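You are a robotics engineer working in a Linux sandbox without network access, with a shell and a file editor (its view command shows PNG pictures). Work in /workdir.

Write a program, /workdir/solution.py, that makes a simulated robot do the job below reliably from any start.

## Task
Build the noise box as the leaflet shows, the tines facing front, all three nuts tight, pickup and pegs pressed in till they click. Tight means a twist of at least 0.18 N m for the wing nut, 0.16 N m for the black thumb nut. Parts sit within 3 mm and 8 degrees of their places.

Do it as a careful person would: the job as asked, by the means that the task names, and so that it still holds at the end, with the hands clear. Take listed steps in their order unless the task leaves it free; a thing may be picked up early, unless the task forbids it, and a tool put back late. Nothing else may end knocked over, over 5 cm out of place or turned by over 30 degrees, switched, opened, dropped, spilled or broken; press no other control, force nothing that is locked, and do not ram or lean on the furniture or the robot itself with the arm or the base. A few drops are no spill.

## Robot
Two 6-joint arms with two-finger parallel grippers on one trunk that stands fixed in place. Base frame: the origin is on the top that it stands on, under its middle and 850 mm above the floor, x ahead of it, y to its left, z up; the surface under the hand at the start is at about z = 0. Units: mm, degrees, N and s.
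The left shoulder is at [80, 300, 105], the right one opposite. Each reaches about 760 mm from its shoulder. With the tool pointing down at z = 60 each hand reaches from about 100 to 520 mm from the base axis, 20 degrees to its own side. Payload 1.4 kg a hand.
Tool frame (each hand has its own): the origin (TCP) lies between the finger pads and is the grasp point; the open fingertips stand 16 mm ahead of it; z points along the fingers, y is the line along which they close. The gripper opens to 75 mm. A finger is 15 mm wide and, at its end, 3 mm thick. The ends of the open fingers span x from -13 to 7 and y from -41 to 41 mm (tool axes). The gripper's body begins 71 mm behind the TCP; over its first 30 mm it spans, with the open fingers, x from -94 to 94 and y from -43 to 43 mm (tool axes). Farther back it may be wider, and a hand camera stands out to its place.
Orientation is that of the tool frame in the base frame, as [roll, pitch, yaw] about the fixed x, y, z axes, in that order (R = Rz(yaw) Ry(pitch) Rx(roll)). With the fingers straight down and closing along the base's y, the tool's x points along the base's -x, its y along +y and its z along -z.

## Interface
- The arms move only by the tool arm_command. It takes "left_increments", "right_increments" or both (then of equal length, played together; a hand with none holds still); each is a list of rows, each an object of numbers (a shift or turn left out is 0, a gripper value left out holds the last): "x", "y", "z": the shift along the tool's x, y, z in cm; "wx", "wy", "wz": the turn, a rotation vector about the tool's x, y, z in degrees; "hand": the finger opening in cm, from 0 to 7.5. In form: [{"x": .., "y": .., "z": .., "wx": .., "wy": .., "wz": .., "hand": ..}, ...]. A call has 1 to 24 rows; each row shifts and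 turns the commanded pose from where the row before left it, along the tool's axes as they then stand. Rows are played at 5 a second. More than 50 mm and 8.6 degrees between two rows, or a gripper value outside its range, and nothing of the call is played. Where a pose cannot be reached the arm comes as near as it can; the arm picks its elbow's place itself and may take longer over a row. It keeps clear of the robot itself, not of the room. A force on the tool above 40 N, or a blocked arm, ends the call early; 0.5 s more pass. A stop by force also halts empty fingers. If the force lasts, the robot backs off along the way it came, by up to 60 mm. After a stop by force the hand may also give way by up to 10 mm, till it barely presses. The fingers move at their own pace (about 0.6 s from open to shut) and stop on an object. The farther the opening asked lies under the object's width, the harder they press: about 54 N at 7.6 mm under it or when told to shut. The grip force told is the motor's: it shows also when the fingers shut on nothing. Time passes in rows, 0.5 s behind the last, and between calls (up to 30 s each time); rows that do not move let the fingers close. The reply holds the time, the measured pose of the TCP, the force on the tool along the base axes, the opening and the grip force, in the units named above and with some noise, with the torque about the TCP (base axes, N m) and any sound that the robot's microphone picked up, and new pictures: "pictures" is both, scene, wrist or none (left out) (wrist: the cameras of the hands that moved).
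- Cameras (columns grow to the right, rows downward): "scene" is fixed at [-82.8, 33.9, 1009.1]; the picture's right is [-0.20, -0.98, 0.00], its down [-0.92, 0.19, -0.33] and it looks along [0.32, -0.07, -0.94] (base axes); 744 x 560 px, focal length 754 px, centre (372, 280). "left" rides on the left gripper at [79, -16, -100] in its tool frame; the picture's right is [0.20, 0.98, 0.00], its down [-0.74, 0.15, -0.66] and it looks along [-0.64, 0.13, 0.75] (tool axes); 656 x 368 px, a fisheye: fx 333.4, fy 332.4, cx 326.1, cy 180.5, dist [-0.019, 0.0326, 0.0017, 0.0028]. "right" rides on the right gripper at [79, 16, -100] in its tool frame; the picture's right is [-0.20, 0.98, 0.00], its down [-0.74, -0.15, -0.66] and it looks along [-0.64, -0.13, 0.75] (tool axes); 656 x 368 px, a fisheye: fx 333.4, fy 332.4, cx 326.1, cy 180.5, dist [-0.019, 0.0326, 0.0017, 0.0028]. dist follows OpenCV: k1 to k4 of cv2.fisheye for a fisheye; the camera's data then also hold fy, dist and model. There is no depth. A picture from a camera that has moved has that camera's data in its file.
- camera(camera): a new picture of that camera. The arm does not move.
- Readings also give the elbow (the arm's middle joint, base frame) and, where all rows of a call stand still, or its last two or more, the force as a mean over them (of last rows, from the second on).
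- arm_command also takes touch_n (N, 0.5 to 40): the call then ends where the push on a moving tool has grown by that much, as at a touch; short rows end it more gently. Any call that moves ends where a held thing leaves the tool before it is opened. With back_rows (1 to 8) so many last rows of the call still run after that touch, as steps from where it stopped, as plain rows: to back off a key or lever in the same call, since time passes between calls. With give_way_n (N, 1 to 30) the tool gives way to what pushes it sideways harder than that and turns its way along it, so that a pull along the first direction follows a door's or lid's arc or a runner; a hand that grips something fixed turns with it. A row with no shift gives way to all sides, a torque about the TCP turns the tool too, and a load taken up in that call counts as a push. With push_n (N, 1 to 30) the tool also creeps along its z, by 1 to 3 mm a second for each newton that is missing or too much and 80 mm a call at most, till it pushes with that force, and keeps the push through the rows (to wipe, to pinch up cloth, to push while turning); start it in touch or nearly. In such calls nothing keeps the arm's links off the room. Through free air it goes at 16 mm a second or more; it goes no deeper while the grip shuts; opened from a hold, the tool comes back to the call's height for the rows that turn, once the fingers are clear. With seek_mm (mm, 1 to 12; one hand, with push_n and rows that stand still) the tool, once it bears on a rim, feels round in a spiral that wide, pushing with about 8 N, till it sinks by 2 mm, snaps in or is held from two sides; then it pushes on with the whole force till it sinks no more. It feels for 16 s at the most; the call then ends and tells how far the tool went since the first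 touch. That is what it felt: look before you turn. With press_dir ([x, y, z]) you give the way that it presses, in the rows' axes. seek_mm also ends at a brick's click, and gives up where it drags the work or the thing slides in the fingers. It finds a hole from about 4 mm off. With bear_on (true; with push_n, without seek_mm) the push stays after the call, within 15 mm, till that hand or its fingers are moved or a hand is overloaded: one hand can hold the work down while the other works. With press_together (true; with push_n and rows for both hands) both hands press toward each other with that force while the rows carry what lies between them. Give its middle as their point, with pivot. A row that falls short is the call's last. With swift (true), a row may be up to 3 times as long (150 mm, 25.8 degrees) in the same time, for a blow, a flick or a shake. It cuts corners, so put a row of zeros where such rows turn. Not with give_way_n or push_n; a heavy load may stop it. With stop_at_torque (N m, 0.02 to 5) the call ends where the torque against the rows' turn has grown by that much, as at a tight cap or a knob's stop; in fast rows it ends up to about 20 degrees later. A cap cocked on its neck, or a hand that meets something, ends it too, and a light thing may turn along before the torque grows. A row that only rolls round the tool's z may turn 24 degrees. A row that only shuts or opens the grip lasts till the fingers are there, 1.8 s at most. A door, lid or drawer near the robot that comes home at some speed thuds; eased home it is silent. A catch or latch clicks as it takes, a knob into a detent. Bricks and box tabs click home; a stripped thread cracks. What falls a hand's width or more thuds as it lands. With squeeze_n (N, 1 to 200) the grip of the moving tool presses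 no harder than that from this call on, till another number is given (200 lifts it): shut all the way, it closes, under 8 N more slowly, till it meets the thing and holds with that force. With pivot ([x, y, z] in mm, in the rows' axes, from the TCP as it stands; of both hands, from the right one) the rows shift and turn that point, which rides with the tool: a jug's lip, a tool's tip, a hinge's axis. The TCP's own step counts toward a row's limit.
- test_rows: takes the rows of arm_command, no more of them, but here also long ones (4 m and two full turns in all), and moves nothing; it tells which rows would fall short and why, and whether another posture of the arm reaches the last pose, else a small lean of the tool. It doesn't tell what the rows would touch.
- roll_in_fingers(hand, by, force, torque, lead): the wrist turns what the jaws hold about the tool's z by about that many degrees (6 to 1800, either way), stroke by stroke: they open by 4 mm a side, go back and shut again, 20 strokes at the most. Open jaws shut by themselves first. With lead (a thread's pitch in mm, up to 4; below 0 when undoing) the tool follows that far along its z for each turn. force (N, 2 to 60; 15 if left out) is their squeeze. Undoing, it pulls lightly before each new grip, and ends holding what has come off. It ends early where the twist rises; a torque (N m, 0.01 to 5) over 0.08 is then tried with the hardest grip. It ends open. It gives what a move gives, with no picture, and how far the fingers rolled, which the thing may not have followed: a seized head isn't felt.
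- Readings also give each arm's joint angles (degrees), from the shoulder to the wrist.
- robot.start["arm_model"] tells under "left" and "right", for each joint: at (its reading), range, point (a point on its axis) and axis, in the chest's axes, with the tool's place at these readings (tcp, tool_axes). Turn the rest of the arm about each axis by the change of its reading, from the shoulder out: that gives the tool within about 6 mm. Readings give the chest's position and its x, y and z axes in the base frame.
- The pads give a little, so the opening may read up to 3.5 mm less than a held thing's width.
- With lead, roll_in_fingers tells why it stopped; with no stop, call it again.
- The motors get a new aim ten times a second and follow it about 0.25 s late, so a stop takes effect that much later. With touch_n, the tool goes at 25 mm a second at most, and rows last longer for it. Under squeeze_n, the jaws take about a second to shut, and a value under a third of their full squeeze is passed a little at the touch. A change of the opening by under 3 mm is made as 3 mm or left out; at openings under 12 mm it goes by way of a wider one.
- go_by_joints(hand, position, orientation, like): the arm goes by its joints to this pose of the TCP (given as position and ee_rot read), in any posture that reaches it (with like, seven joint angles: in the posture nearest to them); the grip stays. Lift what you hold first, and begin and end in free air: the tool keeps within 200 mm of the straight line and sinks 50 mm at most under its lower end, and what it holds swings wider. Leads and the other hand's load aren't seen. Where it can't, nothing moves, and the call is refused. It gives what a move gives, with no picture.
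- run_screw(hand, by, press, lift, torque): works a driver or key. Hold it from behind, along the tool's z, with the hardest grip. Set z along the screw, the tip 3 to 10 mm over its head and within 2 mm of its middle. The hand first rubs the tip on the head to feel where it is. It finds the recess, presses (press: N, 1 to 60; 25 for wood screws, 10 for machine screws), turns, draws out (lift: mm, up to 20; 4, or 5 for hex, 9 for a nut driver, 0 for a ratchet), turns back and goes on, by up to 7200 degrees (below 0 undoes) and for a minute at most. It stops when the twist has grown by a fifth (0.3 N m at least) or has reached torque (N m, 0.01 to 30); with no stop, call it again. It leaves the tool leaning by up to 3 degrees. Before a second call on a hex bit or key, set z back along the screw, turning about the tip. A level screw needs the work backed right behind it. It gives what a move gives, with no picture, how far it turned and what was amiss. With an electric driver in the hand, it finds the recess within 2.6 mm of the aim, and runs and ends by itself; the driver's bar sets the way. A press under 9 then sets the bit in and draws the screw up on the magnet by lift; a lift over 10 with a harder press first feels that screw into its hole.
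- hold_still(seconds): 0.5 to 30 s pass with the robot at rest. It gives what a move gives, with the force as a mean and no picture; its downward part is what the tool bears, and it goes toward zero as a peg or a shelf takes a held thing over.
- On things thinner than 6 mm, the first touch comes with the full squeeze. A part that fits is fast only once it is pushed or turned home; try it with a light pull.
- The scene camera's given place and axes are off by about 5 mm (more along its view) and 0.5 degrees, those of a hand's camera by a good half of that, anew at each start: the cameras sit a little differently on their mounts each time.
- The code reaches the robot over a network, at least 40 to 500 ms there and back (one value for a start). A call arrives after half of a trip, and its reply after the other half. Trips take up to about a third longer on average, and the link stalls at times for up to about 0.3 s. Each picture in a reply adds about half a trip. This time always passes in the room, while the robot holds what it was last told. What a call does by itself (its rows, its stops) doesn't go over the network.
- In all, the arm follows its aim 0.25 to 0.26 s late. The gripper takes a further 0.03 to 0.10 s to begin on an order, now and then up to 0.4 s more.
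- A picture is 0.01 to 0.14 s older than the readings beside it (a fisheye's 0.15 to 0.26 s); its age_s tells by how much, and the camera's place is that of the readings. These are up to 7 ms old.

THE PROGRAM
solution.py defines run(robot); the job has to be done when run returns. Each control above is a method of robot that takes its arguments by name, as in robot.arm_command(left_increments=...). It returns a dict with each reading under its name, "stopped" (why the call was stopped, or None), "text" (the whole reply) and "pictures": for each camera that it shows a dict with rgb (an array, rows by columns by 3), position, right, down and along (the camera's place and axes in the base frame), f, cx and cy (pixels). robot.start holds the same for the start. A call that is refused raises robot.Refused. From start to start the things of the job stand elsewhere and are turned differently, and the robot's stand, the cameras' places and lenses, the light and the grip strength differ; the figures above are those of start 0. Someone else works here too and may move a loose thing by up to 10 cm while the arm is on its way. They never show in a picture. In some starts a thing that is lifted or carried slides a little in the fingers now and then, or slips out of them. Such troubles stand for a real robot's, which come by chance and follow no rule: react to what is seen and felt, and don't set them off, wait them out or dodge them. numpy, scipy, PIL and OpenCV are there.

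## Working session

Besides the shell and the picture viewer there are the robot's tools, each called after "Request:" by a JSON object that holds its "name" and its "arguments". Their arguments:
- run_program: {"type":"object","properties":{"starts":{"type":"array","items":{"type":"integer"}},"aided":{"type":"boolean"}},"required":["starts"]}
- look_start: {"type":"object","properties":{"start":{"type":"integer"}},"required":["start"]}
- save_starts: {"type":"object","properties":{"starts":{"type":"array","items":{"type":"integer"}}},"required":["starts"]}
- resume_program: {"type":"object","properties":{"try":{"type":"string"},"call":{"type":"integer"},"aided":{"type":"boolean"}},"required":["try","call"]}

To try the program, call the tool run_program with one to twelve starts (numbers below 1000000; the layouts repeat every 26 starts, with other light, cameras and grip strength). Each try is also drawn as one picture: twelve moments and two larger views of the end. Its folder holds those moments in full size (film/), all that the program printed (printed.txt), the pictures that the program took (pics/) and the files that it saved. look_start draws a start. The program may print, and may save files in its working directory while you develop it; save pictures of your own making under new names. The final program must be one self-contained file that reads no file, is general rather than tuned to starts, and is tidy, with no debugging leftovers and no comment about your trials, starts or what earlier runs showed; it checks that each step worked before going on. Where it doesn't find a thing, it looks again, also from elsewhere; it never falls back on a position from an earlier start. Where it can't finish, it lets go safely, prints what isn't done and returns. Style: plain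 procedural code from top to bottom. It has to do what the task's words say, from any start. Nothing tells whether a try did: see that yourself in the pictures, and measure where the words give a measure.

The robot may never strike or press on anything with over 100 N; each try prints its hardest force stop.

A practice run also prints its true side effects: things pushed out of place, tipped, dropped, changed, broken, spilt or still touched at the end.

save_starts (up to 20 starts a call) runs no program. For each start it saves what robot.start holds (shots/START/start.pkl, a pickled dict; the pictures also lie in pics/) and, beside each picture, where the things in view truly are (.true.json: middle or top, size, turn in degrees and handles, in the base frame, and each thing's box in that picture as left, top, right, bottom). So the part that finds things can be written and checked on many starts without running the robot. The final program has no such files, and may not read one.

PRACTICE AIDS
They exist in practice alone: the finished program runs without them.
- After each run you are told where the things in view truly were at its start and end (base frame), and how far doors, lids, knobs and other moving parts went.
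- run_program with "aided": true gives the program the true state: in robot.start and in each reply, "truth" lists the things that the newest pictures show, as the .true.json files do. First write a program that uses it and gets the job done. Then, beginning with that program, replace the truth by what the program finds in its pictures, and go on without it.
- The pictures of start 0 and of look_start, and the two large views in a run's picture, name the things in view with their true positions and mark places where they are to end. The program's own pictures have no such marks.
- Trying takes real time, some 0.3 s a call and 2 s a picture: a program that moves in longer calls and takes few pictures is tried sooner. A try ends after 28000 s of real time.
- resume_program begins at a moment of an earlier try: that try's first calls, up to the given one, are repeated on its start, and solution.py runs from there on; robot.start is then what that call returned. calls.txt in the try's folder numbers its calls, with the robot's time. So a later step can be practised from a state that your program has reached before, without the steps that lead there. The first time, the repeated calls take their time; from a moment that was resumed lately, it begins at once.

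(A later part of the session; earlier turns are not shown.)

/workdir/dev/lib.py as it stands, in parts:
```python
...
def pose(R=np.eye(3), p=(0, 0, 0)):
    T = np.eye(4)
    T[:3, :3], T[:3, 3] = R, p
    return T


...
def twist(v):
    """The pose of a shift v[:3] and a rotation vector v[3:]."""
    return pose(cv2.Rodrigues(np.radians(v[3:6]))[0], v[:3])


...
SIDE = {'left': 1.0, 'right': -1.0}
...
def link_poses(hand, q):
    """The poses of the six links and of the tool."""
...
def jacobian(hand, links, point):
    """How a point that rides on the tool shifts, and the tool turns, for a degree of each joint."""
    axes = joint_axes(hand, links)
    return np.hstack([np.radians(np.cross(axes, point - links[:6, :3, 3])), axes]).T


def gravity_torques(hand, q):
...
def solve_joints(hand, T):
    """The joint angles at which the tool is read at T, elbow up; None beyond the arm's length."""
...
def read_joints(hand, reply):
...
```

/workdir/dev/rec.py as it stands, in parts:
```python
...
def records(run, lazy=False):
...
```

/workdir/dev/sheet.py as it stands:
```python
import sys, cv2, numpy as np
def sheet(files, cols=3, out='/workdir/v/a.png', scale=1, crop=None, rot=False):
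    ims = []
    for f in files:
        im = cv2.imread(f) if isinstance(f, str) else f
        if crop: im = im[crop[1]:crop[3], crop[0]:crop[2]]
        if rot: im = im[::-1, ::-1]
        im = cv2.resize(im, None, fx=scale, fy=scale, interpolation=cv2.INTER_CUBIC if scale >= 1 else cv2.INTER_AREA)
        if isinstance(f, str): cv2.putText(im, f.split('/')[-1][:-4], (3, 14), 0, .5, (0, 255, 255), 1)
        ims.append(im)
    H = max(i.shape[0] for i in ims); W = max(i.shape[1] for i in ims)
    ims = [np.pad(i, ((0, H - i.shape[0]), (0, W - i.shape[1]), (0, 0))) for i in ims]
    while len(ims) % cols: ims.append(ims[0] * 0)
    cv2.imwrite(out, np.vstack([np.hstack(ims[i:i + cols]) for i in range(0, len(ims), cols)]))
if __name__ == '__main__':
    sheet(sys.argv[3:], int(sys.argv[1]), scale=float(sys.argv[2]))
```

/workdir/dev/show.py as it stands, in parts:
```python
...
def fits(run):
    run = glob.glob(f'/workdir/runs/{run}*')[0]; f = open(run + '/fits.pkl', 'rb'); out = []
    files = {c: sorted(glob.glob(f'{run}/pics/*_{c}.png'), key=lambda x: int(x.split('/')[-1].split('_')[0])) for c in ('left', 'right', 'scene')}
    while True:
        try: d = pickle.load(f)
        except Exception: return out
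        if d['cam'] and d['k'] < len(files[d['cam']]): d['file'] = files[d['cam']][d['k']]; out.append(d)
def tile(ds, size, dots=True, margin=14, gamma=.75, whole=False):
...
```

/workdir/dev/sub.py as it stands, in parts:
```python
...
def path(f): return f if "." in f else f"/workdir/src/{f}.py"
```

View /workdir/v/a.png

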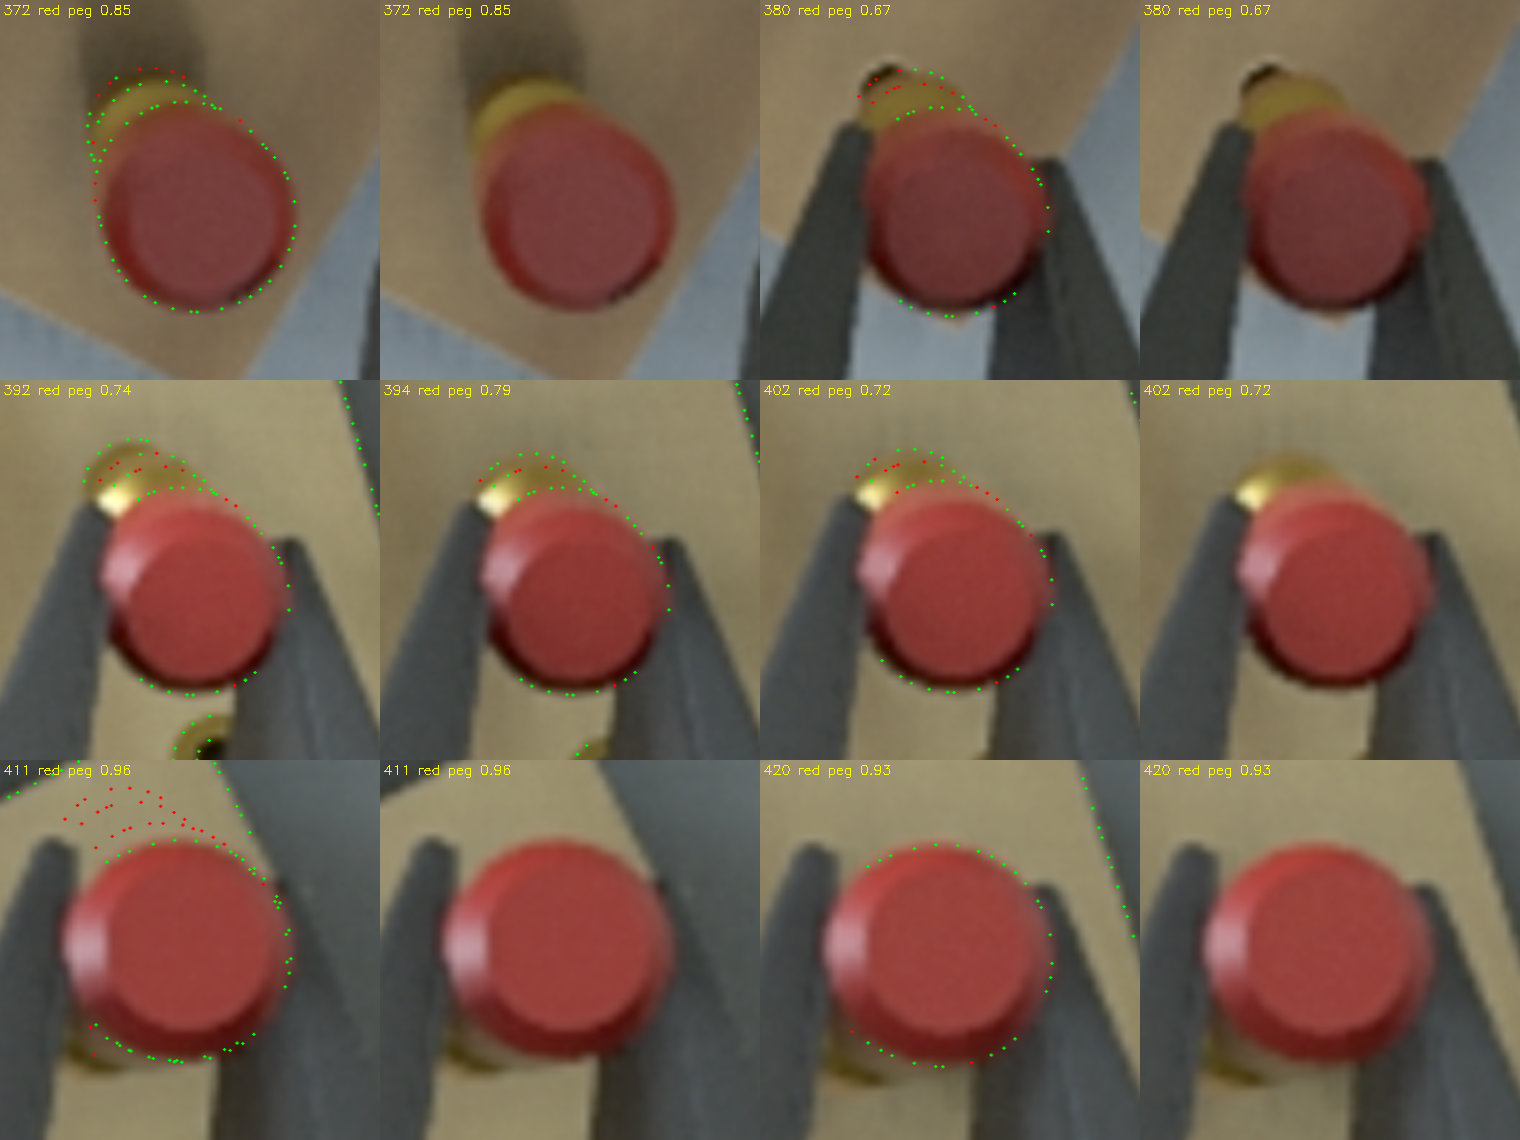

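```bash
cd /workdir && cat > dev/k1.py <<'E'
from tru import *
from rec import *
X={'left':[], 'right':[]}
for run in ('024_start6','024_start11','024_start17','022_start3'):
    R=[r for r in records(run) if r[0]!='mark']
    cmd={}
    for name,kw,d in R:
        if 'refused' in d or name=='camera': continue
        if name=='go_by_joints':
            cmd[kw['hand']]=pose(Rotation.from_euler('xyz',kw['orientation'],degrees=True).as_matrix(),kw['position'])
        if name=='arm_command':
            for h in SIDE:
                rows=kw.get(h+'_increments')
                if rows and cmd.get(h) is not None:
                    for r in rows: cmd[h]=cmd[h]@twist(np.array([r.get(k,0)*s for k,s in zip(('x','y','z','wx','wy','wz'),(10,10,10,1,1,1))]))
                    if d.get('stopped') or 'push_n' in kw or 'out of reach' in d['text']: cmd={}; continue
                    q,T=read_joints(h,d); a=solve_joints(h,cmd[h])
                    if a is None: continue
                    L=link_poses(h,q); J=jacobian(h,L,L[6,:3,3]); J=np.vstack([np.degrees(J[:3])/1000,J[3:]])
                    tau=-J.T@np.r_[d[h+'_wrist_force'],d[h+'_wrist_torque']]
                    X[h].append(np.r_[a-q,tau,gravity_torques(h,q)])
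for h in SIDE:
    A=np.array(X[h]); print(h,len(A))
    for j in range(6):
        e,t=A[:,j],A[:,6+j]; ok=np.abs(e)<15
        M=np.c_[e,np.ones(len(e))][ok]; c=np.linalg.lstsq(M,t[ok],rcond=None)[0]
        big=np.argsort(-np.abs(t*ok))[:6]
        print(j,'k Nm/deg',c.round(3),'res',np.std(t[ok]-M@c).round(3),[(round(e[i],2),round(t[i],2)) for i in big])
E
cd dev && python3 k1.py; grep -n "TROUBLE\|STATE\|SOUND\|STOP\|PLAN" ../runs/024_start11/log.txt | cut -c1-200 | head -40
```

```text
left 510
0 k Nm/deg [ 0.11 -0.01] res 0.171 [(np.float64(0.57), np.float64(0.87)), (np.float64(-0.54), np.float64(-0.65)), (np.float64(0.58), np.float64(0.64)), (np.float64(-0.13), np.float64(0.61)), (np.float64(0.29), np.float64(0.57)), (np.float64(0.06), np.float64(0.55))]
1 k Nm/deg [ 0.15 -0.02] res 0.315 [(np.float64(1.12), np.float64(1.93)), (np.float64(0.95), np.float64(1.62)), (np.float64(2.18), np.float64(1.58)), (np.float64(0.76), np.float64(1.42)), (np.float64(0.63), np.float64(1.34)), (np.float64(1.96), np.float64(1.29))]
2 k Nm/deg [0.44 0.04] res 0.311 [(np.float64(1.02), np.float64(1.6)), (np.float64(1.1), np.float64(1.59)), (np.float64(-0.15), np.float64(-1.42)), (np.float64(-0.77), np.float64(-1.27)), (np.float64(-1.94), np.float64(-1.22)), (np.float64(0.78), np.float64(1.19))]
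3 k Nm/deg [-0.01 -0.04] res 0.26 [(np.float64(-0.02), np.float64(-1.08)), (np.float64(0.36), np.float64(-0.92)), (np.float64(-1.79), np.float64(-0.85)), (np.float64(-1.07), np.float64(-0.8)), (np.float64(1.27), np.float64(0.79)), (np.float64(0.18), np.float64(-0.76))]
4 k Nm/deg [0.05 0.01] res 0.112 [(np.float64(2.01), np.float64(0.5)), (np.float64(1.41), np.float64(0.5)), (np.float64(1.36), np.float64(0.43)), (np.float64(0.62), np.float64(0.36)), (np.float64(0.97), np.float64(0.36)), (np.float64(0.93), np.float64(0.35))]
5 k Nm/deg [ 0.01 -0.01] res 0.044 [(np.float64(0.01), np.float64(-0.17)), (np.float64(-0.07), np.float64(0.17)), (np.float64(-0.09), np.float64(-0.16)), (np.float64(0.08), np.float64(-0.14)), (np.float64(-0.05), np.float64(0.14)), (np.float64(-1.43), np.float64(-0.13))]
right 872
0 k Nm/deg [0.07 0.01] res 0.153 [(np.float64(-0.94), np.float64(-0.8)), (np.float64(-0.3), np.float64(0.74)), (np.float64(0.08), np.float64(-0.65)), (np.float64(-0.33), np.float64(0.63)), (np.float64(-0.93), np.float64(-0.58)), (np.float64(-0.03), np.float64(0.56))]
1 k Nm/deg [0.04 0.07] res 0.378 [(np.float64(2.0), np.float64(2.2)), (np.float64(-0.37), np.float64(2.03)), (np.float64(-0.08), np.float64(2.01)), (np.float64(-0.3), np.float64(1.97)), (np.float64(-0.11), np.float64(1.97)), (np.float64(-0.22), np.float64(1.93))]
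2 k Nm/deg [0.62 0.06] res 0.339 [(np.float64(1.84), np.float64(2.57)), (np.float64(1.44), np.float64(2.38)), (np.float64(1.85), np.float64(2.32)), (np.float64(2.05), np.float64(2.16)), (np.float64(1.79), np.float64(2.13)), (np.float64(1.83), np.float64(2.11))]
3 k Nm/deg [-0.02 -0.02] res 0.213 [(np.float64(-1.88), np.float64(0.68)), (np.float64(-0.3), np.float64(-0.68)), (np.float64(0.38), np.float64(0.63)), (np.float64(1.27), np.float64(0.62)), (np.float64(-0.63), np.float64(-0.61)), (np.float64(-0.46), np.float64(-0.58))]
4 k Nm/deg [ 0.02 -0.01] res 0.102 [(np.float64(0.51), np.float64(0.43)), (np.float64(-0.36), np.float64(0.35)), (np.float64(0.0), np.float64(-0.31)), (np.float64(-0.82), np.float64(-0.31)), (np.float64(0.28), np.float64(-0.3)), (np.float64(0.3), np.float64(0.3))]
5 k Nm/deg [0.03 0.  ] res 0.044 [(np.float64(3.34), np.float64(0.36)), (np.float64(3.76), np.float64(0.34)), (np.float64(2.42), np.float64(0.27)), (np.float64(2.72), np.float64(0.24)), (np.float64(3.34), np.float64(0.23)), (np.float64(3.17), np.float64(0.21))]
27:[32 73s] STATE 32 before black sleeve
28:[32 73s] PLAN black sleeve ('right', 'tilt 0', -150)
62:[63 127s] STATE 63 before large bell
63:[63 127s] PLAN large bell ('right', 'tilt 0', -135)
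66:[67 139s] PLAN large bell ('right', 'tilt 16', 60)
103:[99 193s] STATE 99 before white sleeve
104:[99 193s] PLAN white sleeve ('right', 'tilt 0', 105)
135:[124 237s] STATE 124 before small bell
136:[124 237s] PLAN small bell ('right', 'tilt 0', 165)
170:[153 284s] STATE 153 before thumb nut
171:[153 284s] PLAN thumb nut ('right', 'tilt 0', 270)
238:[269 620s] STOP stopped in row 18 (right hand): the torque grew by the amount asked; the commanded pose is
242:[276 629s] STATE 276 before pickup
243:[276 629s] PLAN pickup ('right', 'tilt 0', 150)
269:[305 678s] SOUND heard: snap F [-0.4 0.6 0.1] [0.5 2.5 19.6]
272:[309 682s] STATE 309 before red peg
273:[309 682s] PLAN red peg ('left', 'tilt 32', -30)
360:[387 806s] TROUBLE the red peg does not click
388:[413 847s] TROUBLE the red peg does not click
394:[425 876s] PLAN red peg ('left', 'tilt 24', 150)
454:[493 1039s] TROUBLE the red peg is not found
516:[568 1214s] TROUBLE the red peg is not found
578:[642 1386s] TROUBLE the red peg is not found
640:[716 1556s] TROUBLE the red peg is not found
702:[790 1727s] TROUBLE the red peg is not found
764:[864 1898s] TROUBLE the red peg is not found
```

```bash
cd /workdir && cat > dev/k2.py <<'E'
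from tru import *
from rec import *
np.set_printoptions(precision=2,suppress=True,linewidth=150)
for run in ('024_start6','024_start11','024_start17'):
    R=[r for r in records(run) if r[0]!='mark']
    for n,(name,kw,d) in enumerate(R):
        if name=='arm_command' and 'push_n' in kw:
            h='left' if 'left_increments' in kw else 'right'
            if 'push_n' not in R[n-1][1]:
                k=n-1
                while R[k][0]!='arm_command': k-=1
                q0,T0=read_joints(h,R[k][2]); print(run,n,'start F',R[k][2][h+'_wrist_force'],q0)
            q,T=read_joints(h,d)
            L=link_poses(h,q); J=jacobian(h,L,L[6,:3,3]); Jr=np.vstack([np.degrees(J[:3])/1000,J[3:]])
            tau=-Jr.T@np.r_[d[h+'_wrist_force'],d[h+'_wrist_torque']]
            dz=np.linalg.solve(J,[0,0,-1,0,0,0])
            print('  ',kw['push_n'],'tau',tau,'dq',q-q0,'dq/mm',dz, [l for l in d['text'].split('\n') if 'push' in l or 'crept' in l or 'heard' in l])
E
cd dev && python3 k2.py;  sed -n 273,395p ../runs/024_start11/log.txt | grep -v "see box" | cut -c1-170
```

```text
024_start6 358 start F [0.2, -0.8, 2.8] [61.88 25.49 85.7  63.31 90.44  1.88]
   12 tau [-0.05  4.14  3.48  0.36  0.02 -0.07] dq [ 0.06 -0.47  0.88 -0.93  0.05  0.03] dq/mm [ 0.    0.03  0.18 -0.22  0.   -0.  ] []
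   20 tau [ 0.03  6.49  4.89  0.03 -0.08  0.04] dq [ 0.05 -1.6   2.83 -3.09  0.02  0.03] dq/mm [-0.    0.03  0.18 -0.22 -0.   -0.  ] ['heard: snap']
024_start6 403 start F [0.5, -1.6, 3.7] [ 53.72  18.61  97.05  71.95 112.41 -67.49]
   12 tau [-1.49  3.02  2.79 -0.07 -0.5   0.13] dq [ 0.37  0.    1.34 -1.25  1.5   0.08] dq/mm [ 0.    0.05  0.17 -0.22 -0.    0.  ] []
   20 tau [-2.67  5.23  4.11 -0.77 -0.95  0.17] dq [ 1.16 -0.07  3.37 -2.83  4.49  0.1 ] dq/mm [-0.    0.06  0.16 -0.22 -0.   -0.  ] []
   30 tau [-3.89  7.49  5.33 -1.64 -1.73  0.14] dq [ 2.55  0.3   6.07 -4.68  8.49  0.21] dq/mm [ 0.    0.07  0.15 -0.21 -0.    0.  ] []
   30 tau [-4.29  8.11  5.68 -1.86 -2.14  0.23] dq [ 3.09  1.27  7.06 -5.63 10.49  0.28] dq/mm [ 0.    0.08  0.14 -0.21  0.   -0.  ] []
024_start11 304 start F [1.0, 0.3, 1.9] [ 66.35  13.2  103.21  63.38  89.43  14.02]
   12 tau [ 0.25  3.31  3.16 -0.02  0.02 -0.01] dq [ 0.03 -0.17  0.37 -0.44 -0.02  0.07] dq/mm [ 0.    0.05  0.17 -0.22 -0.   -0.  ] []
   20 tau [-0.13  5.16  4.69 -0.27  0.22 -0.05] dq [ 0.06 -0.77  1.32 -1.59  0.01  0.08] dq/mm [ 0.    0.05  0.17 -0.22  0.    0.  ] ['heard: snap']
024_start11 383 start F [2.7, 0.9, 6.4] [27.99 27.63 90.22 75.39 57.53 56.59]
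   12 tau [ 2.06  3.61  2.77 -0.36  0.74 -0.09] dq [-0.11  0.08  0.96 -0.71 -1.23  0.02] dq/mm [-0.    0.06  0.15 -0.21  0.   -0.  ] []
   20 tau [ 2.34  5.11  2.99 -1.31  1.31 -0.08] dq [-0.87  0.28  3.38 -2.3  -4.55  0.03] dq/mm [-0.    0.07  0.14 -0.2   0.   -0.  ] []
   30 tau [ 3.87  7.63  3.72 -2.36  2.16  0.18] dq [ -2.31   2.37   5.63  -3.03 -10.4   -1.48] dq/mm [ 0.    0.08  0.12 -0.2  -0.    0.  ] []
   30 tau [ 3.71  9.16  4.1  -3.12  2.96  0.2 ] dq [ -2.86   4.05   6.08  -2.79 -12.65  -2.7 ] dq/mm [-0.    0.09  0.11 -0.19 -0.    0.  ] []
024_start11 409 start F [2.7, -0.7, 5.3] [28.22 28.11 89.79 75.9  56.81 56.5 ]
   12 tau [-0.07  2.92  1.6  -0.74  1.   -0.07] dq [-0.11  0.11  2.32 -1.92 -2.22  0.02] dq/mm [-0.    0.06  0.14 -0.2  -0.   -0.  ] []
   20 tau [ 0.41  4.2   1.95 -1.34  1.4  -0.08] dq [-0.48  3.53  6.43 -8.49 -4.81 -0.39] dq/mm [-0.    0.09  0.11 -0.2   0.    0.  ] []
   30 tau [ 1.54  7.82  3.28 -2.65  2.78 -0.05] dq [ -2.15   6.78   7.32  -8.17 -11.3   -1.7 ] dq/mm [ 0.    0.1   0.08 -0.19 -0.    0.  ] []
   30 tau [ 1.18  8.76  3.04 -2.94  2.77  0.02] dq [ -2.44   7.78   7.39  -8.02 -12.39  -2.21] dq/mm [-0.    0.11  0.08 -0.19  0.   -0.  ] []
[309 682s] PLAN red peg ('left', 'tilt 32', -30)
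[310 691s]  travel right True [284.4 -296.7 353.5]
[313 699s]  travel left True [219.3 233.6 118.4]
[314 699s]   notice stand [260.7 218.3 -0.0] moved 11
[314 699s]   see red peg True 0.91/1.77 31 [0.2 -0.9 -3.1 -0.1 0.3 -0.0]
[316 702s]   see red peg True 0.97/1.97 36 [-0.2 0.5 -1.9 0.2 0.1 0.0]
[317 705s]  glide True [-0.7 -0.0 -1.4 0.4 -0.5 -0.0]
[318 705s]   see red peg True 0.92/1.79 45 [0.2 -0.6 -0.6 -0.6 -0.1 -0.1]
[321 711s]  settle True 3 [0.3 -0.1 0.4 0.1 -0.4 -0.0]
[322 711s]   see red peg True 1.00/2.00 44 [-0.0 -0.3 -2.0 -0.6 0.3 -0.1]
[325 716s]  glide True [-0.6 0.1 -1.6 -0.3 0.6 0.1]
[326 716s]   load True 0.89/1.88 24 [-0.5 -0.0 -0.2 -0.0 0.2 0.0] rel [-57.9 -177.5 -0.5 0.2 0.4 67.6] open 13.6 F [0.9 0.0 0.0]
[328 723s]  travel left True [286.9 56.6 115.4]
[329 723s]   load True 0.85/1.53 23 [-0.0 -0.0 -0.0 -0.0 0.0 0.0] rel [-3.2 1.8 28.8 0.6 0.2 0.7] open 13.6 F [-0.8 0.6 -0.4]
[331 727s]  settle True 2 [-0.1 0.4 2.9 -1.0 0.3 3.3]
[332 727s]   load True 0.93/1.87 25 [-0.1 -0.0 -0.0 -0.0 0.1 0.0] rel [0.3 1.6 15.8 0.8 1.5 -3.4] open 13.6 F [-0.6 -0.6 -1.4]
[334 731s]  settle True 2 [0.1 -0.4 -0.3 0.0 -0.5 2.6]
[335 731s]   load True 0.85/1.55 23 [-0.0 -0.0 -0.0 0.0 0.0 0.0] rel [-2.6 0.8 16.3 0.8 0.2 -2.3] open 13.6 F [-1.3 0.4 -0.2]
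[337 735s]  settle True 2 [0.1 0.2 -0.2 -0.0 -0.2 2.9]
[338 735s]   load True 1.00/1.88 27 [-0.1 -0.0 -0.0 -0.0 0.1 0.0] rel [1.4 0.6 16.2 0.7 0.2 -3.1] open 13.6 F [0.1 0.2 -1.0]
[339 737s]  settle True 1 [0.1 0.3 0.1 -0.4 0.1 2.9]
[340 737s]   load True 0.96/1.93 26 [-0.1 -0.0 -0.0 -0.0 0.1 0.0] rel [-0.1 1.3 15.7 0.7 0.8 -2.9] open 13.6 F [0.9 -0.1 -1.3]
[341 740s]  dip 13.7 True
[342 740s]   load True 0.96/1.88 26 [-0.1 -0.0 -0.0 -0.0 0.1 0.0] rel [0.6 -0.3 9.4 -0.6 0.3 -2.9] open 13.6 F [-0.4 1.6 2.6]
[343 743s]  dip -9.6 True
[344 743s]   load True 1.00/1.90 27 [-0.1 -0.0 -0.0 -0.0 0.1 0.0] rel [0.3 -0.1 12.8 -0.2 0.6 -2.8] open 13.6 F [0.9 -0.8 -0.7]
[345 745s]  settle True 1 [0.7 0.2 -0.0 -0.4 -0.1 2.9]
[346 745s]   load True 1.00/1.93 27 [-0.1 -0.0 -0.0 -0.0 0.1 -0.0] rel [-0.8 1.5 18.9 1.1 0.9 -2.8] open 13.6 F [-0.2 0.8 -0.1]
[347 747s]  settle True 1 [-0.3 0.1 -1.0 -0.2 0.2 2.9]
[348 747s]   load True 1.00/1.90 27 [-0.1 -0.0 -0.0 -0.0 0.1 0.0] rel [-0.8 1.2 16.9 0.9 0.8 -2.9] open 13.6 F [0.3 -0.8 -0.1]
[349 751s]  dip 14.9 True
[350 751s]   load True 0.96/1.89 26 [-0.1 -0.0 -0.0 -0.0 0.1 0.0] rel [0.0 -0.3 9.7 -0.4 0.1 -2.8] open 13.6 F [-1.1 0.3 2.7]
[351 753s]  dip -9.3 True
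[352 753s]   load True 0.96/1.90 25 [-0.1 -0.0 -0.0 -0.0 0.1 0.0] rel [-0.5 0.1 12.8 -0.0 0.5 -2.8] open 13.6 F [1.5 -0.3 -0.9]
[353 756s]  settle True 1 [0.4 -0.4 2.5 -0.1 -0.3 3.5]
[354 756s]   load True 1.00/1.94 26 [-0.0 -0.0 -0.0 -0.0 0.0 0.0] rel [0.2 1.0 16.8 1.2 0.4 -3.4] open 13.6 F [-1.4 -0.8 -1.2]
[355 759s]  dip 14.8 True
[356 759s]   load True 0.96/1.89 25 [-0.1 -0.0 -0.0 -0.0 0.1 0.0] rel [-0.1 -0.3 9.3 -0.1 -0.3 -3.2] open 13.6 F [0.1 0.4 3.9]
[357 761s]  dip -9.7 True
[358 761s]   load True 0.96/1.89 24 [-0.1 -0.0 -0.0 -0.0 0.1 0.0] rel [-0.4 0.0 11.9 0.3 -0.0 -3.1] open 13.6 F [0.9 0.5 -0.1]
[359 764s]  settle True 1 [-0.2 -0.5 -1.3 -0.4 -0.0 2.5]
[360 764s]   load True 0.96/1.89 24 [-0.0 -0.0 -0.0 -0.0 0.0 0.0] rel [-1.9 1.1 19.6 1.1 0.9 -2.5] open 13.6 F [0.3 -0.3 -0.8]
[362 767s]  settle True 2 [0.3 0.1 1.1 -0.6 -0.9 1.9]
[363 767s]   load True 0.96/1.90 24 [-0.1 -0.0 -0.0 -0.0 0.1 0.0] rel [-0.6 0.9 14.3 -0.1 0.1 -2.0] open 13.6 F [2.2 0.3 -0.1]
[365 771s]  settle True 2 [-0.1 0.1 -0.6 -0.5 -0.4 2.1]
[366 771s]   load True 0.96/1.90 24 [-0.1 -0.0 -0.0 -0.0 0.1 0.0] rel [-1.2 0.9 15.9 0.3 0.5 -2.2] open 13.6 F [1.0 -0.3 -1.0]
[367 774s]  dip 13.9 True
[368 774s]   load True 0.96/1.90 24 [-0.1 -0.0 -0.0 -0.0 0.1 0.0] rel [-0.4 -0.3 9.6 -0.8 -0.1 -2.2] open 13.6 F [-1.0 1.0 2.1]
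[369 777s]  dip -9.4 True
[370 777s]   load True 0.96/1.91 24 [-0.1 -0.0 -0.0 -0.0 0.1 0.0] rel [-0.7 0.0 12.3 -0.5 0.2 -2.2] open 13.6 F [0.9 -0.9 -0.7]
[371 779s]  settle True 1 [0.2 -0.2 1.0 -0.3 -0.5 3.1]
[372 779s]   load True 0.96/1.92 24 [-0.0 -0.0 -0.0 -0.0 0.0 0.0] rel [-0.6 0.4 17.8 1.0 0.5 -3.1] open 13.6 F [-0.7 1.1 0.0]
[373 781s]  settle True 1 [0.0 -0.1 0.6 -0.2 -0.4 3.1]
[374 781s]   load True 0.96/1.90 24 [-0.1 -0.0 -0.0 -0.0 0.1 0.0] rel [-0.5 0.0 15.3 0.5 0.3 -3.1] open 13.6 F [-0.3 -0.6 0.0]
[375 784s]  dip 13.3 True
[376 784s]   load True 1.00/1.89 25 [-0.0 -0.0 0.0 -0.0 0.1 0.0] rel [-0.2 -0.3 8.4 -0.5 -0.6 -2.8] open 13.6 F [-1.7 1.4 3.0]
[377 787s]  glide True [-0.2 -0.4 -8.8 0.6 -0.6 -0.7]
[378 787s]   load True 1.00/1.95 25 [-0.0 -0.0 -0.0 -0.0 0.1 0.0] rel [-0.3 -0.3 6.4 0.1 -0.9 0.9] open 13.6 F [2.0 -0.1 3.5]
[379 790s]  glide True [-0.5 -1.1 -11.8 0.7 -0.6 -0.9]
[380 790s]   load True 0.96/1.89 24 [-0.0 -0.0 -0.0 -0.0 0.0 0.0] rel [-0.2 -0.3 5.1 0.2 -0.9 0.9] open 13.6 F [2.0 0.6 4.7]
[381 793s]  glide True [-0.1 -0.3 -15.8 1.1 -0.7 -1.0]
[382 793s]   load True 1.00/1.96 25 [-0.0 -0.0 0.0 -0.0 0.1 0.0] rel [1.3 -0.3 4.3 0.4 -1.2 1.1] open 13.6 F [2.7 0.9 6.4]
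[387 806s] TROUBLE the red peg does not click
[389 810s]  glide True [-1.3 -0.6 4.5 -0.4 -0.4 0.1]
[391 811s]   load True 0.64/1.63 18 [-1.2 -0.1 -0.1 -0.2 0.8 -0.0] rel [21.3 1.7 23.4 1.4 -15.4 6.6] open 13.6 F [1.0 0.4 -0.7]
[392 814s]  travel left True [286.5 56.8 112.9]
[393 814s]   load True 0.69/1.59 18 [0.0 -0.0 -0.0 0.0 -0.0 0.0] rel [-2.0 -0.8 24.4 -0.1 0.5 0.4] open 13.6 F [-0.9 0.1 0.0]
[394 816s]  settle True 1 [1.0 0.8 -0.6 -0.3 -0.4 1.7]
[395 816s]   load True 0.69/1.65 18 [-0.0 -0.0 -0.0 0.0 -0.0 0.0] rel [1.7 1.5 19.5 1.0 0.5 -2.0] open 13.6 F [-0.7 0.9 -0.8]
[396 818s]  settle True 1 [0.8 0.6 0.2 -0.3 -0.5 1.8]
[397 818s]   load True 0.69/1.66 18 [-0.0 -0.0 -0.0 0.0 0.0 0.0] rel [-0.4 1.5 18.5 1.0 0.5 -1.7] open 13.6 F [-0.7 0.6 -0.9]
[399 822s]  settle True 2 [-0.0 0.1 0.1 -0.5 -0.6 1.2]
[400 822s]   load True 0.69/1.66 18 [-0.0 -0.0 -0.0 0.0 -0.0 0.0] rel [-0.7 1.3 15.9 0.2 0.3 -1.2] open 13.6 F [-0.4 0.2 0.0]
[401 825s]  dip 13.9 True
[402 825s]   load True 0.69/1.66 18 [0.0 -0.0 -0.0 0.0 -0.0 0.0] rel [0.0 -0.3 6.6 -1.4 -0.5 -1.1] open 13.6 F [-2.5 1.7 2.0]
[403 828s]  glide True [1.1 1.3 -9.7 0.6 -0.6 -0.4]
[404 828s]   load True 0.65/1.63 17 [0.0 -0.0 -0.0 0.0 -0.0 0.0] rel [1.9 0.3 7.1 0.1 -0.9 0.6] open 13.6 F [1.0 -0.5 3.3]
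[405 831s]  glide True [1.3 1.5 -12.8 1.0 -1.0 -0.7]
[406 831s]   load True 0.62/1.59 16 [0.0 0.0 0.0 0.0 -0.1 0.0] rel [3.7 0.4 6.3 0.1 -1.5 0.7] open 13.6 F [0.5 -0.7 4.5]
[407 834s]  glide True [2.2 2.4 -16.8 1.5 -1.3 -0.9]
[408 834s]   load True 0.62/1.46 16 [0.1 0.0 0.0 0.0 -0.1 0.0] rel [5.7 0.5 5.5 0.3 -2.0 0.9] open 13.6 F [2.7 -0.7 5.3]
[413 847s] TROUBLE the red peg does not click
[415 851s]  glide True [-0.6 -0.1 4.2 -0.2 -0.6 -0.0]
[417 858s]  travel left True [211.7 233.5 89.9]
[418 861s]  glide True [0.7 1.5 0.3 0.3 -0.5 0.2]
[420 864s]  settle True 2 [-0.3 -0.4 -0.7 0.1 0.0 -0.4]
[424 876s]  travel left True [278.5 306.1 333.7]
[425 876s] PLAN red peg ('left', 'tilt 24', 150)
[427 887s]  travel left True [215.8 217.6 118.1]
```

```bash
cd /workdir && python3 - <<'E'
import sys; sys.path.insert(0,'dev')
from rec import *
R=[r for r in records('024_start11') if r[0]!='mark']
for n in (322,326,329,340,342,344,348,350,356,368,374,376,378,380,382,391,400,402,404,406,408):
    print(n,[ (t['centre'],t['foot_top_z'],t['tilt']) for t in R[n][2].get('truth',[]) if 'red' in t['name'] or 'box' in t['name']], [t['yaw'] for t in R[n][2].get('truth',[]) if 'box' in t['name']])
E
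cat dev/p1.py; ls v/ shots | head -80; python3 dev/show.py 024_start11 4 380 322 326 340 340r 342 342r 376 376r 382 382r 391 391r
```

```text
322 [([195.0, -33.0, 55.0], [0.0, 110.0], 0), ([228.0, 224.0, 35.0], [6.0, 64.0], 0)] [-113.0]
326 [([195.0, -33.0, 55.0], [0.0, 110.0], 0), ([228.0, 224.0, 61.0], [32.0, 90.0], 2)] [-113.0]
329 [([195.0, -33.0, 55.0], [0.0, 110.0], 0), ([290.0, 46.0, 88.0], [59.0, 117.0], 1)] [-113.0]
340 [([195.0, -33.0, 55.0], [0.0, 110.0], 0), ([287.0, 44.0, 75.0], [45.0, 104.0], 2)] [-113.0]
342 [([195.0, -33.0, 55.0], [0.0, 110.0], 0), ([286.0, 45.0, 69.0], [40.0, 98.0], 1)] [-113.0]
344 [([195.0, -33.0, 55.0], [0.0, 110.0], 0), ([286.0, 45.0, 71.0], [42.0, 100.0], 1)] [-113.0]
348 [([195.0, -33.0, 55.0], [0.0, 110.0], 0), ([288.0, 45.0, 76.0], [47.0, 105.0], 1)] [-113.0]
350 [([195.0, -33.0, 55.0], [0.0, 110.0], 0), ([287.0, 45.0, 70.0], [40.0, 99.0], 0)] [-113.0]
356 [([195.0, -33.0, 55.0], [0.0, 110.0], 0), ([287.0, 45.0, 69.0], [40.0, 98.0], 1)] [-113.0]
368 [([195.0, -33.0, 55.0], [0.0, 110.0], 0), ([287.0, 45.0, 70.0], [41.0, 99.0], 1)] [-113.0]
374 [([195.0, -33.0, 55.0], [0.0, 110.0], 0), ([287.0, 45.0, 75.0], [46.0, 104.0], 1)] [-113.0]
376 [([195.0, -33.0, 55.0], [0.0, 110.0], 0), ([287.0, 45.0, 69.0], [39.0, 98.0], 1)] [-113.0]
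378 [([195.0, -33.0, 55.0], [0.0, 110.0], 0), ([287.0, 46.0, 66.0], [37.0, 95.0], 1)] [-113.0]
380 [([195.0, -33.0, 55.0], [0.0, 110.0], 0), ([287.0, 46.0, 65.0], [36.0, 94.0], 1)] [-113.0]
382 [([195.0, -33.0, 55.0], [0.0, 110.0], 0), ([286.0, 45.0, 64.0], [35.0, 93.0], 0)] [-113.0]
391 [([195.0, -33.0, 55.0], [0.0, 110.0], 0), ([284.0, 43.0, 83.0], [53.0, 113.0], 7)] [-113.0]
400 [([195.0, -33.0, 55.0], [0.0, 110.0], 0), ([296.0, 50.0, 79.0], [49.0, 109.0], 23)] [-113.0]
402 [([195.0, -33.0, 55.0], [0.0, 110.0], 0), ([295.0, 50.0, 71.0], [41.0, 100.0], 22)] [-113.0]
404 [([195.0, -33.0, 55.0], [0.0, 110.0], 0), ([294.0, 50.0, 71.0], [40.0, 101.0], 22)] [-113.0]
406 [([195.0, -33.0, 55.0], [0.0, 110.0], 0), ([293.0, 49.0, 70.0], [40.0, 100.0], 23)] [-113.0]
408 [([195.0, -33.0, 55.0], [0.0, 110.0], 0), ([293.0, 49.0, 70.0], [40.0, 100.0], 25)] [-113.0]
from tru import *
import time, sys
off = float(sys.argv[1])
for s in map(int, sys.argv[2:]):
    d, T = shot(s); err = add_stand(T); begin(Fake(d)); things.clear(); mounted.clear(); racked.update(STAND_HOLES)
    T = {k: shift(off, 0, 0) @ X for k, X in T.items()}
    set_landmark('box', T.pop('box'), (1, 1, 1, 1)); things.update(T); find_leaflet(developed(d['pictures']['scene'], 'scene'))
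    for h in SIDE: arms[h]['q'] = PARKED
    t = time.time(); out = []
    for n in SEATS:
        if n in things:
            P = plan_grip(n)
            if P:
                h, tips = P['hand'], GRIPS[n][0]; tilt = np.degrees(np.arccos(min(1, -P['grip'][2, 2])))
                a = clearance(h, joints_for(h, things[n] @ P['grip']), hand_balls(h, open_width(n)), obstacles(h, n, place(things[n], tips)))
                b = clearance(h, joints_for(h, seat_pose(n) @ pose(rz(P['turn'])) @ P['grip']), hand_balls(h, GRIPS[n][1] + 10), obstacles(h, n, place(seat_pose(n), tips)))
                if min(a, b) < 7 or tilt > 20: out.append(f"{n}:{h[0]} t{tilt:.0f} {a:.0f}/{b:.0f};")
            else: out.append(n + ':NONE;')
            del things[n]
        mounted[n] = shift(*SEATS[n])
    print(s, ' '.join(out), round(time.time() - t))
shots:
0
1
10
11
12
13
14
15
16
17
18
19
2
20
21
22
23
24
25
3
4
5
6
7
8
9

v/:
a.png
b.png
bridge.png
sheet0.png
sheet1.png
sheet2.png
sheet3.png
sheet4.png
thumb.png
```

View /workdir/v/a.png

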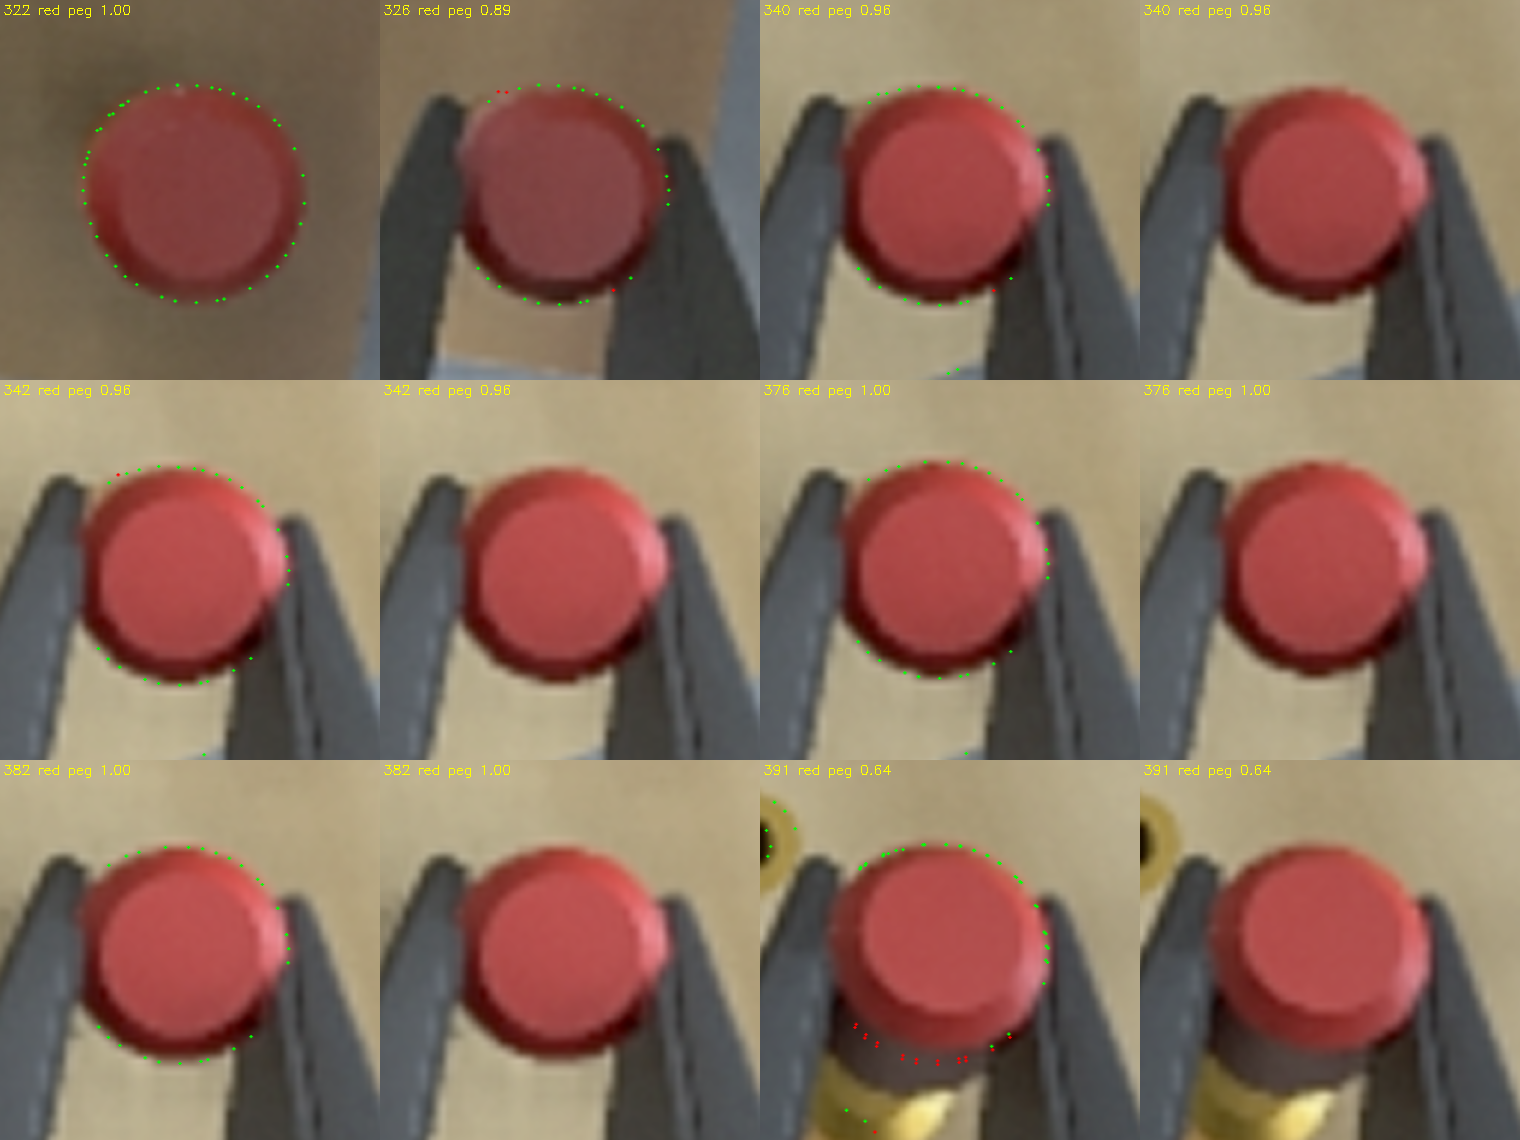

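```bash
cd /workdir/dev && cat tru.py data.py sheet.py | head -120; python3 - <<'E'
from show import *
import glob
out=[]
for run in ('024_start6','024_start11','024_start17','024_start25'):
    F=[d for d in fits(run) if d['name']=='stand' and d['merit']>1.4]
    F.sort(key=lambda d: -np.ptp(d['pixels'],axis=0).max()*(1.2-abs(np.linalg.inv(d['pose'])[2,3])/np.linalg.norm(d['pose'][:3,3])))
    for d in F[:1]: out.append(tile([d],740,False,margin=70))
sheet(out,2)
E
```

```text
from lib import *
import lib, pickle, json
np.set_printoptions(precision=2, suppress=True, linewidth=200)
TN = {'walnut bridge': 'bridge', 'tine comb': 'comb', 'orange pickup': 'pickup', 'long black sleeve': 'black sleeve', 'short white sleeve': 'white sleeve', 'black thumb nut': 'thumb nut', 'large bell': 'large bell', 'small bell': 'small bell',
      'red tone peg': 'red peg', 'yellow tone peg': 'yellow peg', 'green tone peg': 'green peg', 'blue tone peg': 'blue peg', 'short spring peg': 'short spring', 'long spring peg': 'long spring'}
HOLE = {'red peg': 0, 'green peg': 1, 'blue peg': 2, 'short spring': 3, 'long spring': 4, 'yellow peg': 5}
def true_things(truth):
    out = {}; wings = []
    for t in truth:
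        T = pose(rz(t['yaw']), t['centre'][:2] + [t['foot_top_z'][0]])
        if t['name'] == 'noise box body': out['box'] = shift(0, 0, BOX_TOP) @ T
        elif t['name'] == 'wing nut': wings.append(T)
        elif t['name'] == 'wooden peg rack': pass
        elif t['name'] in TN: out[TN[t['name']]] = T @ shift(0, 24, 0) if t['name'] == 'tine comb' else T
    for n, T in zip(('left wing nut', 'right wing nut'), sorted(wings, key=lambda T: -T[1, 3])): out[n] = T
    return out
def add_stand(out):
    have = [n for n in HOLE if n in out]
    A = np.array([STAND_HOLES[n] for n in have], float); B = np.array([out[n][:2, 3] for n in have]); a, b = A - A.mean(0), B - B.mean(0)
    yaw = np.degrees(np.arctan2((a[:, 0] * b[:, 1] - a[:, 1] * b[:, 0]).sum(), (a * b).sum())); R = rz(yaw)
    S = pose(R, np.r_[B.mean(0) - R[:2, :2] @ A.mean(0), 0]); out['stand'] = S
    err = max(length(place(S, (*STAND_HOLES[n], 6))[:2] - out[n][:2, 3]) for n in have)
    for n in HOLE: out.setdefault(n, S @ shift(*STAND_HOLES[n], 6))
    return err
def shot(s):
    d = pickle.load(open(f'/workdir/shots/{s}/start.pkl', 'rb')); tr = []
    for c in ('scene', 'left', 'right'):
        for t in json.load(open(f'/workdir/shots/{s}/pics/000_{c}.true.json'))['things']:
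            if not any(u['name'] == t['name'] and u['centre'] == t['centre'] for u in tr): tr.append(t)
    return d, true_things(tr)
class Fake:
    def __init__(s, d): s.start = d
from tru import *
import glob
from rec import records
def load(s, run='019'):
    D = glob.glob(f'/workdir/runs/{run}_start{s}')[0]; R = records(f'{run}_start{s}')
    S = pickle.load(open(glob.glob(D + '/state*.pkl')[0], 'rb'))
    for d, x in zip((belief, arms, things, mounted), S): d.clear(); d.update(x)
    if 'height' in belief: belief['rest'] = {'box': shift(0, 0, 43)}
    tr = {}
    for r in R:
        for t in r[2].get('truth') or []: tr[t['name'], tuple(t['centre'])] = t
    T = true_things(list(tr.values())); add_stand(T); A = landmark('box') @ inverse(T['box'])
    leaf = things['leaflet']; things.clear(); things.update({k: A @ v for k, v in T.items() if k != 'box'}); things['leaflet'] = A @ leaf
    pics = {c: [r[2]['pictures'][c] for r in R if c in r[2]['pictures']] for c in ('left', 'right', 'scene')}
    session.clear(); session['scene'] = A @ given_pose(pics['scene'][0])
    views = pickle.load(open(D + '/views.pkl', 'rb'))
    for v in views: v['meta'] = pics[v['cam']][v['k']]
    return views, A, R
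def enter(v):
    for h in SIDE: arms[h].update(q=v['q'][h], slack=v['slack'][h], opening=v['opening'][h])
    return developed(dict(v['meta'], rgb=cv2.imread(v['meta']['file'])[:, :, ::-1].copy()), v['cam'])
STARTS = [28, 30, 35, 36, 39, 44, 46, 49, 51, 53]
import sys, cv2, numpy as np
def sheet(files, cols=3, out='/workdir/v/a.png', scale=1, crop=None, rot=False):
    ims = []
    for f in files:
        im = cv2.imread(f) if isinstance(f, str) else f
        if crop: im = im[crop[1]:crop[3], crop[0]:crop[2]]
        if rot: im = im[::-1, ::-1]
        im = cv2.resize(im, None, fx=scale, fy=scale, interpolation=cv2.INTER_CUBIC if scale >= 1 else cv2.INTER_AREA)
        if isinstance(f, str): cv2.putText(im, f.split('/')[-1][:-4], (3, 14), 0, .5, (0, 255, 255), 1)
        ims.append(im)
    H = max(i.shape[0] for i in ims); W = max(i.shape[1] for i in ims)
    ims = [np.pad(i, ((0, H - i.shape[0]), (0, W - i.shape[1]), (0, 0))) for i in ims]
    while len(ims) % cols: ims.append(ims[0] * 0)
    cv2.imwrite(out, np.vstack([np.hstack(ims[i:i + cols]) for i in range(0, len(ims), cols)]))
if __name__ == '__main__':
    sheet(sys.argv[3:], int(sys.argv[1]), scale=float(sys.argv[2]))
```

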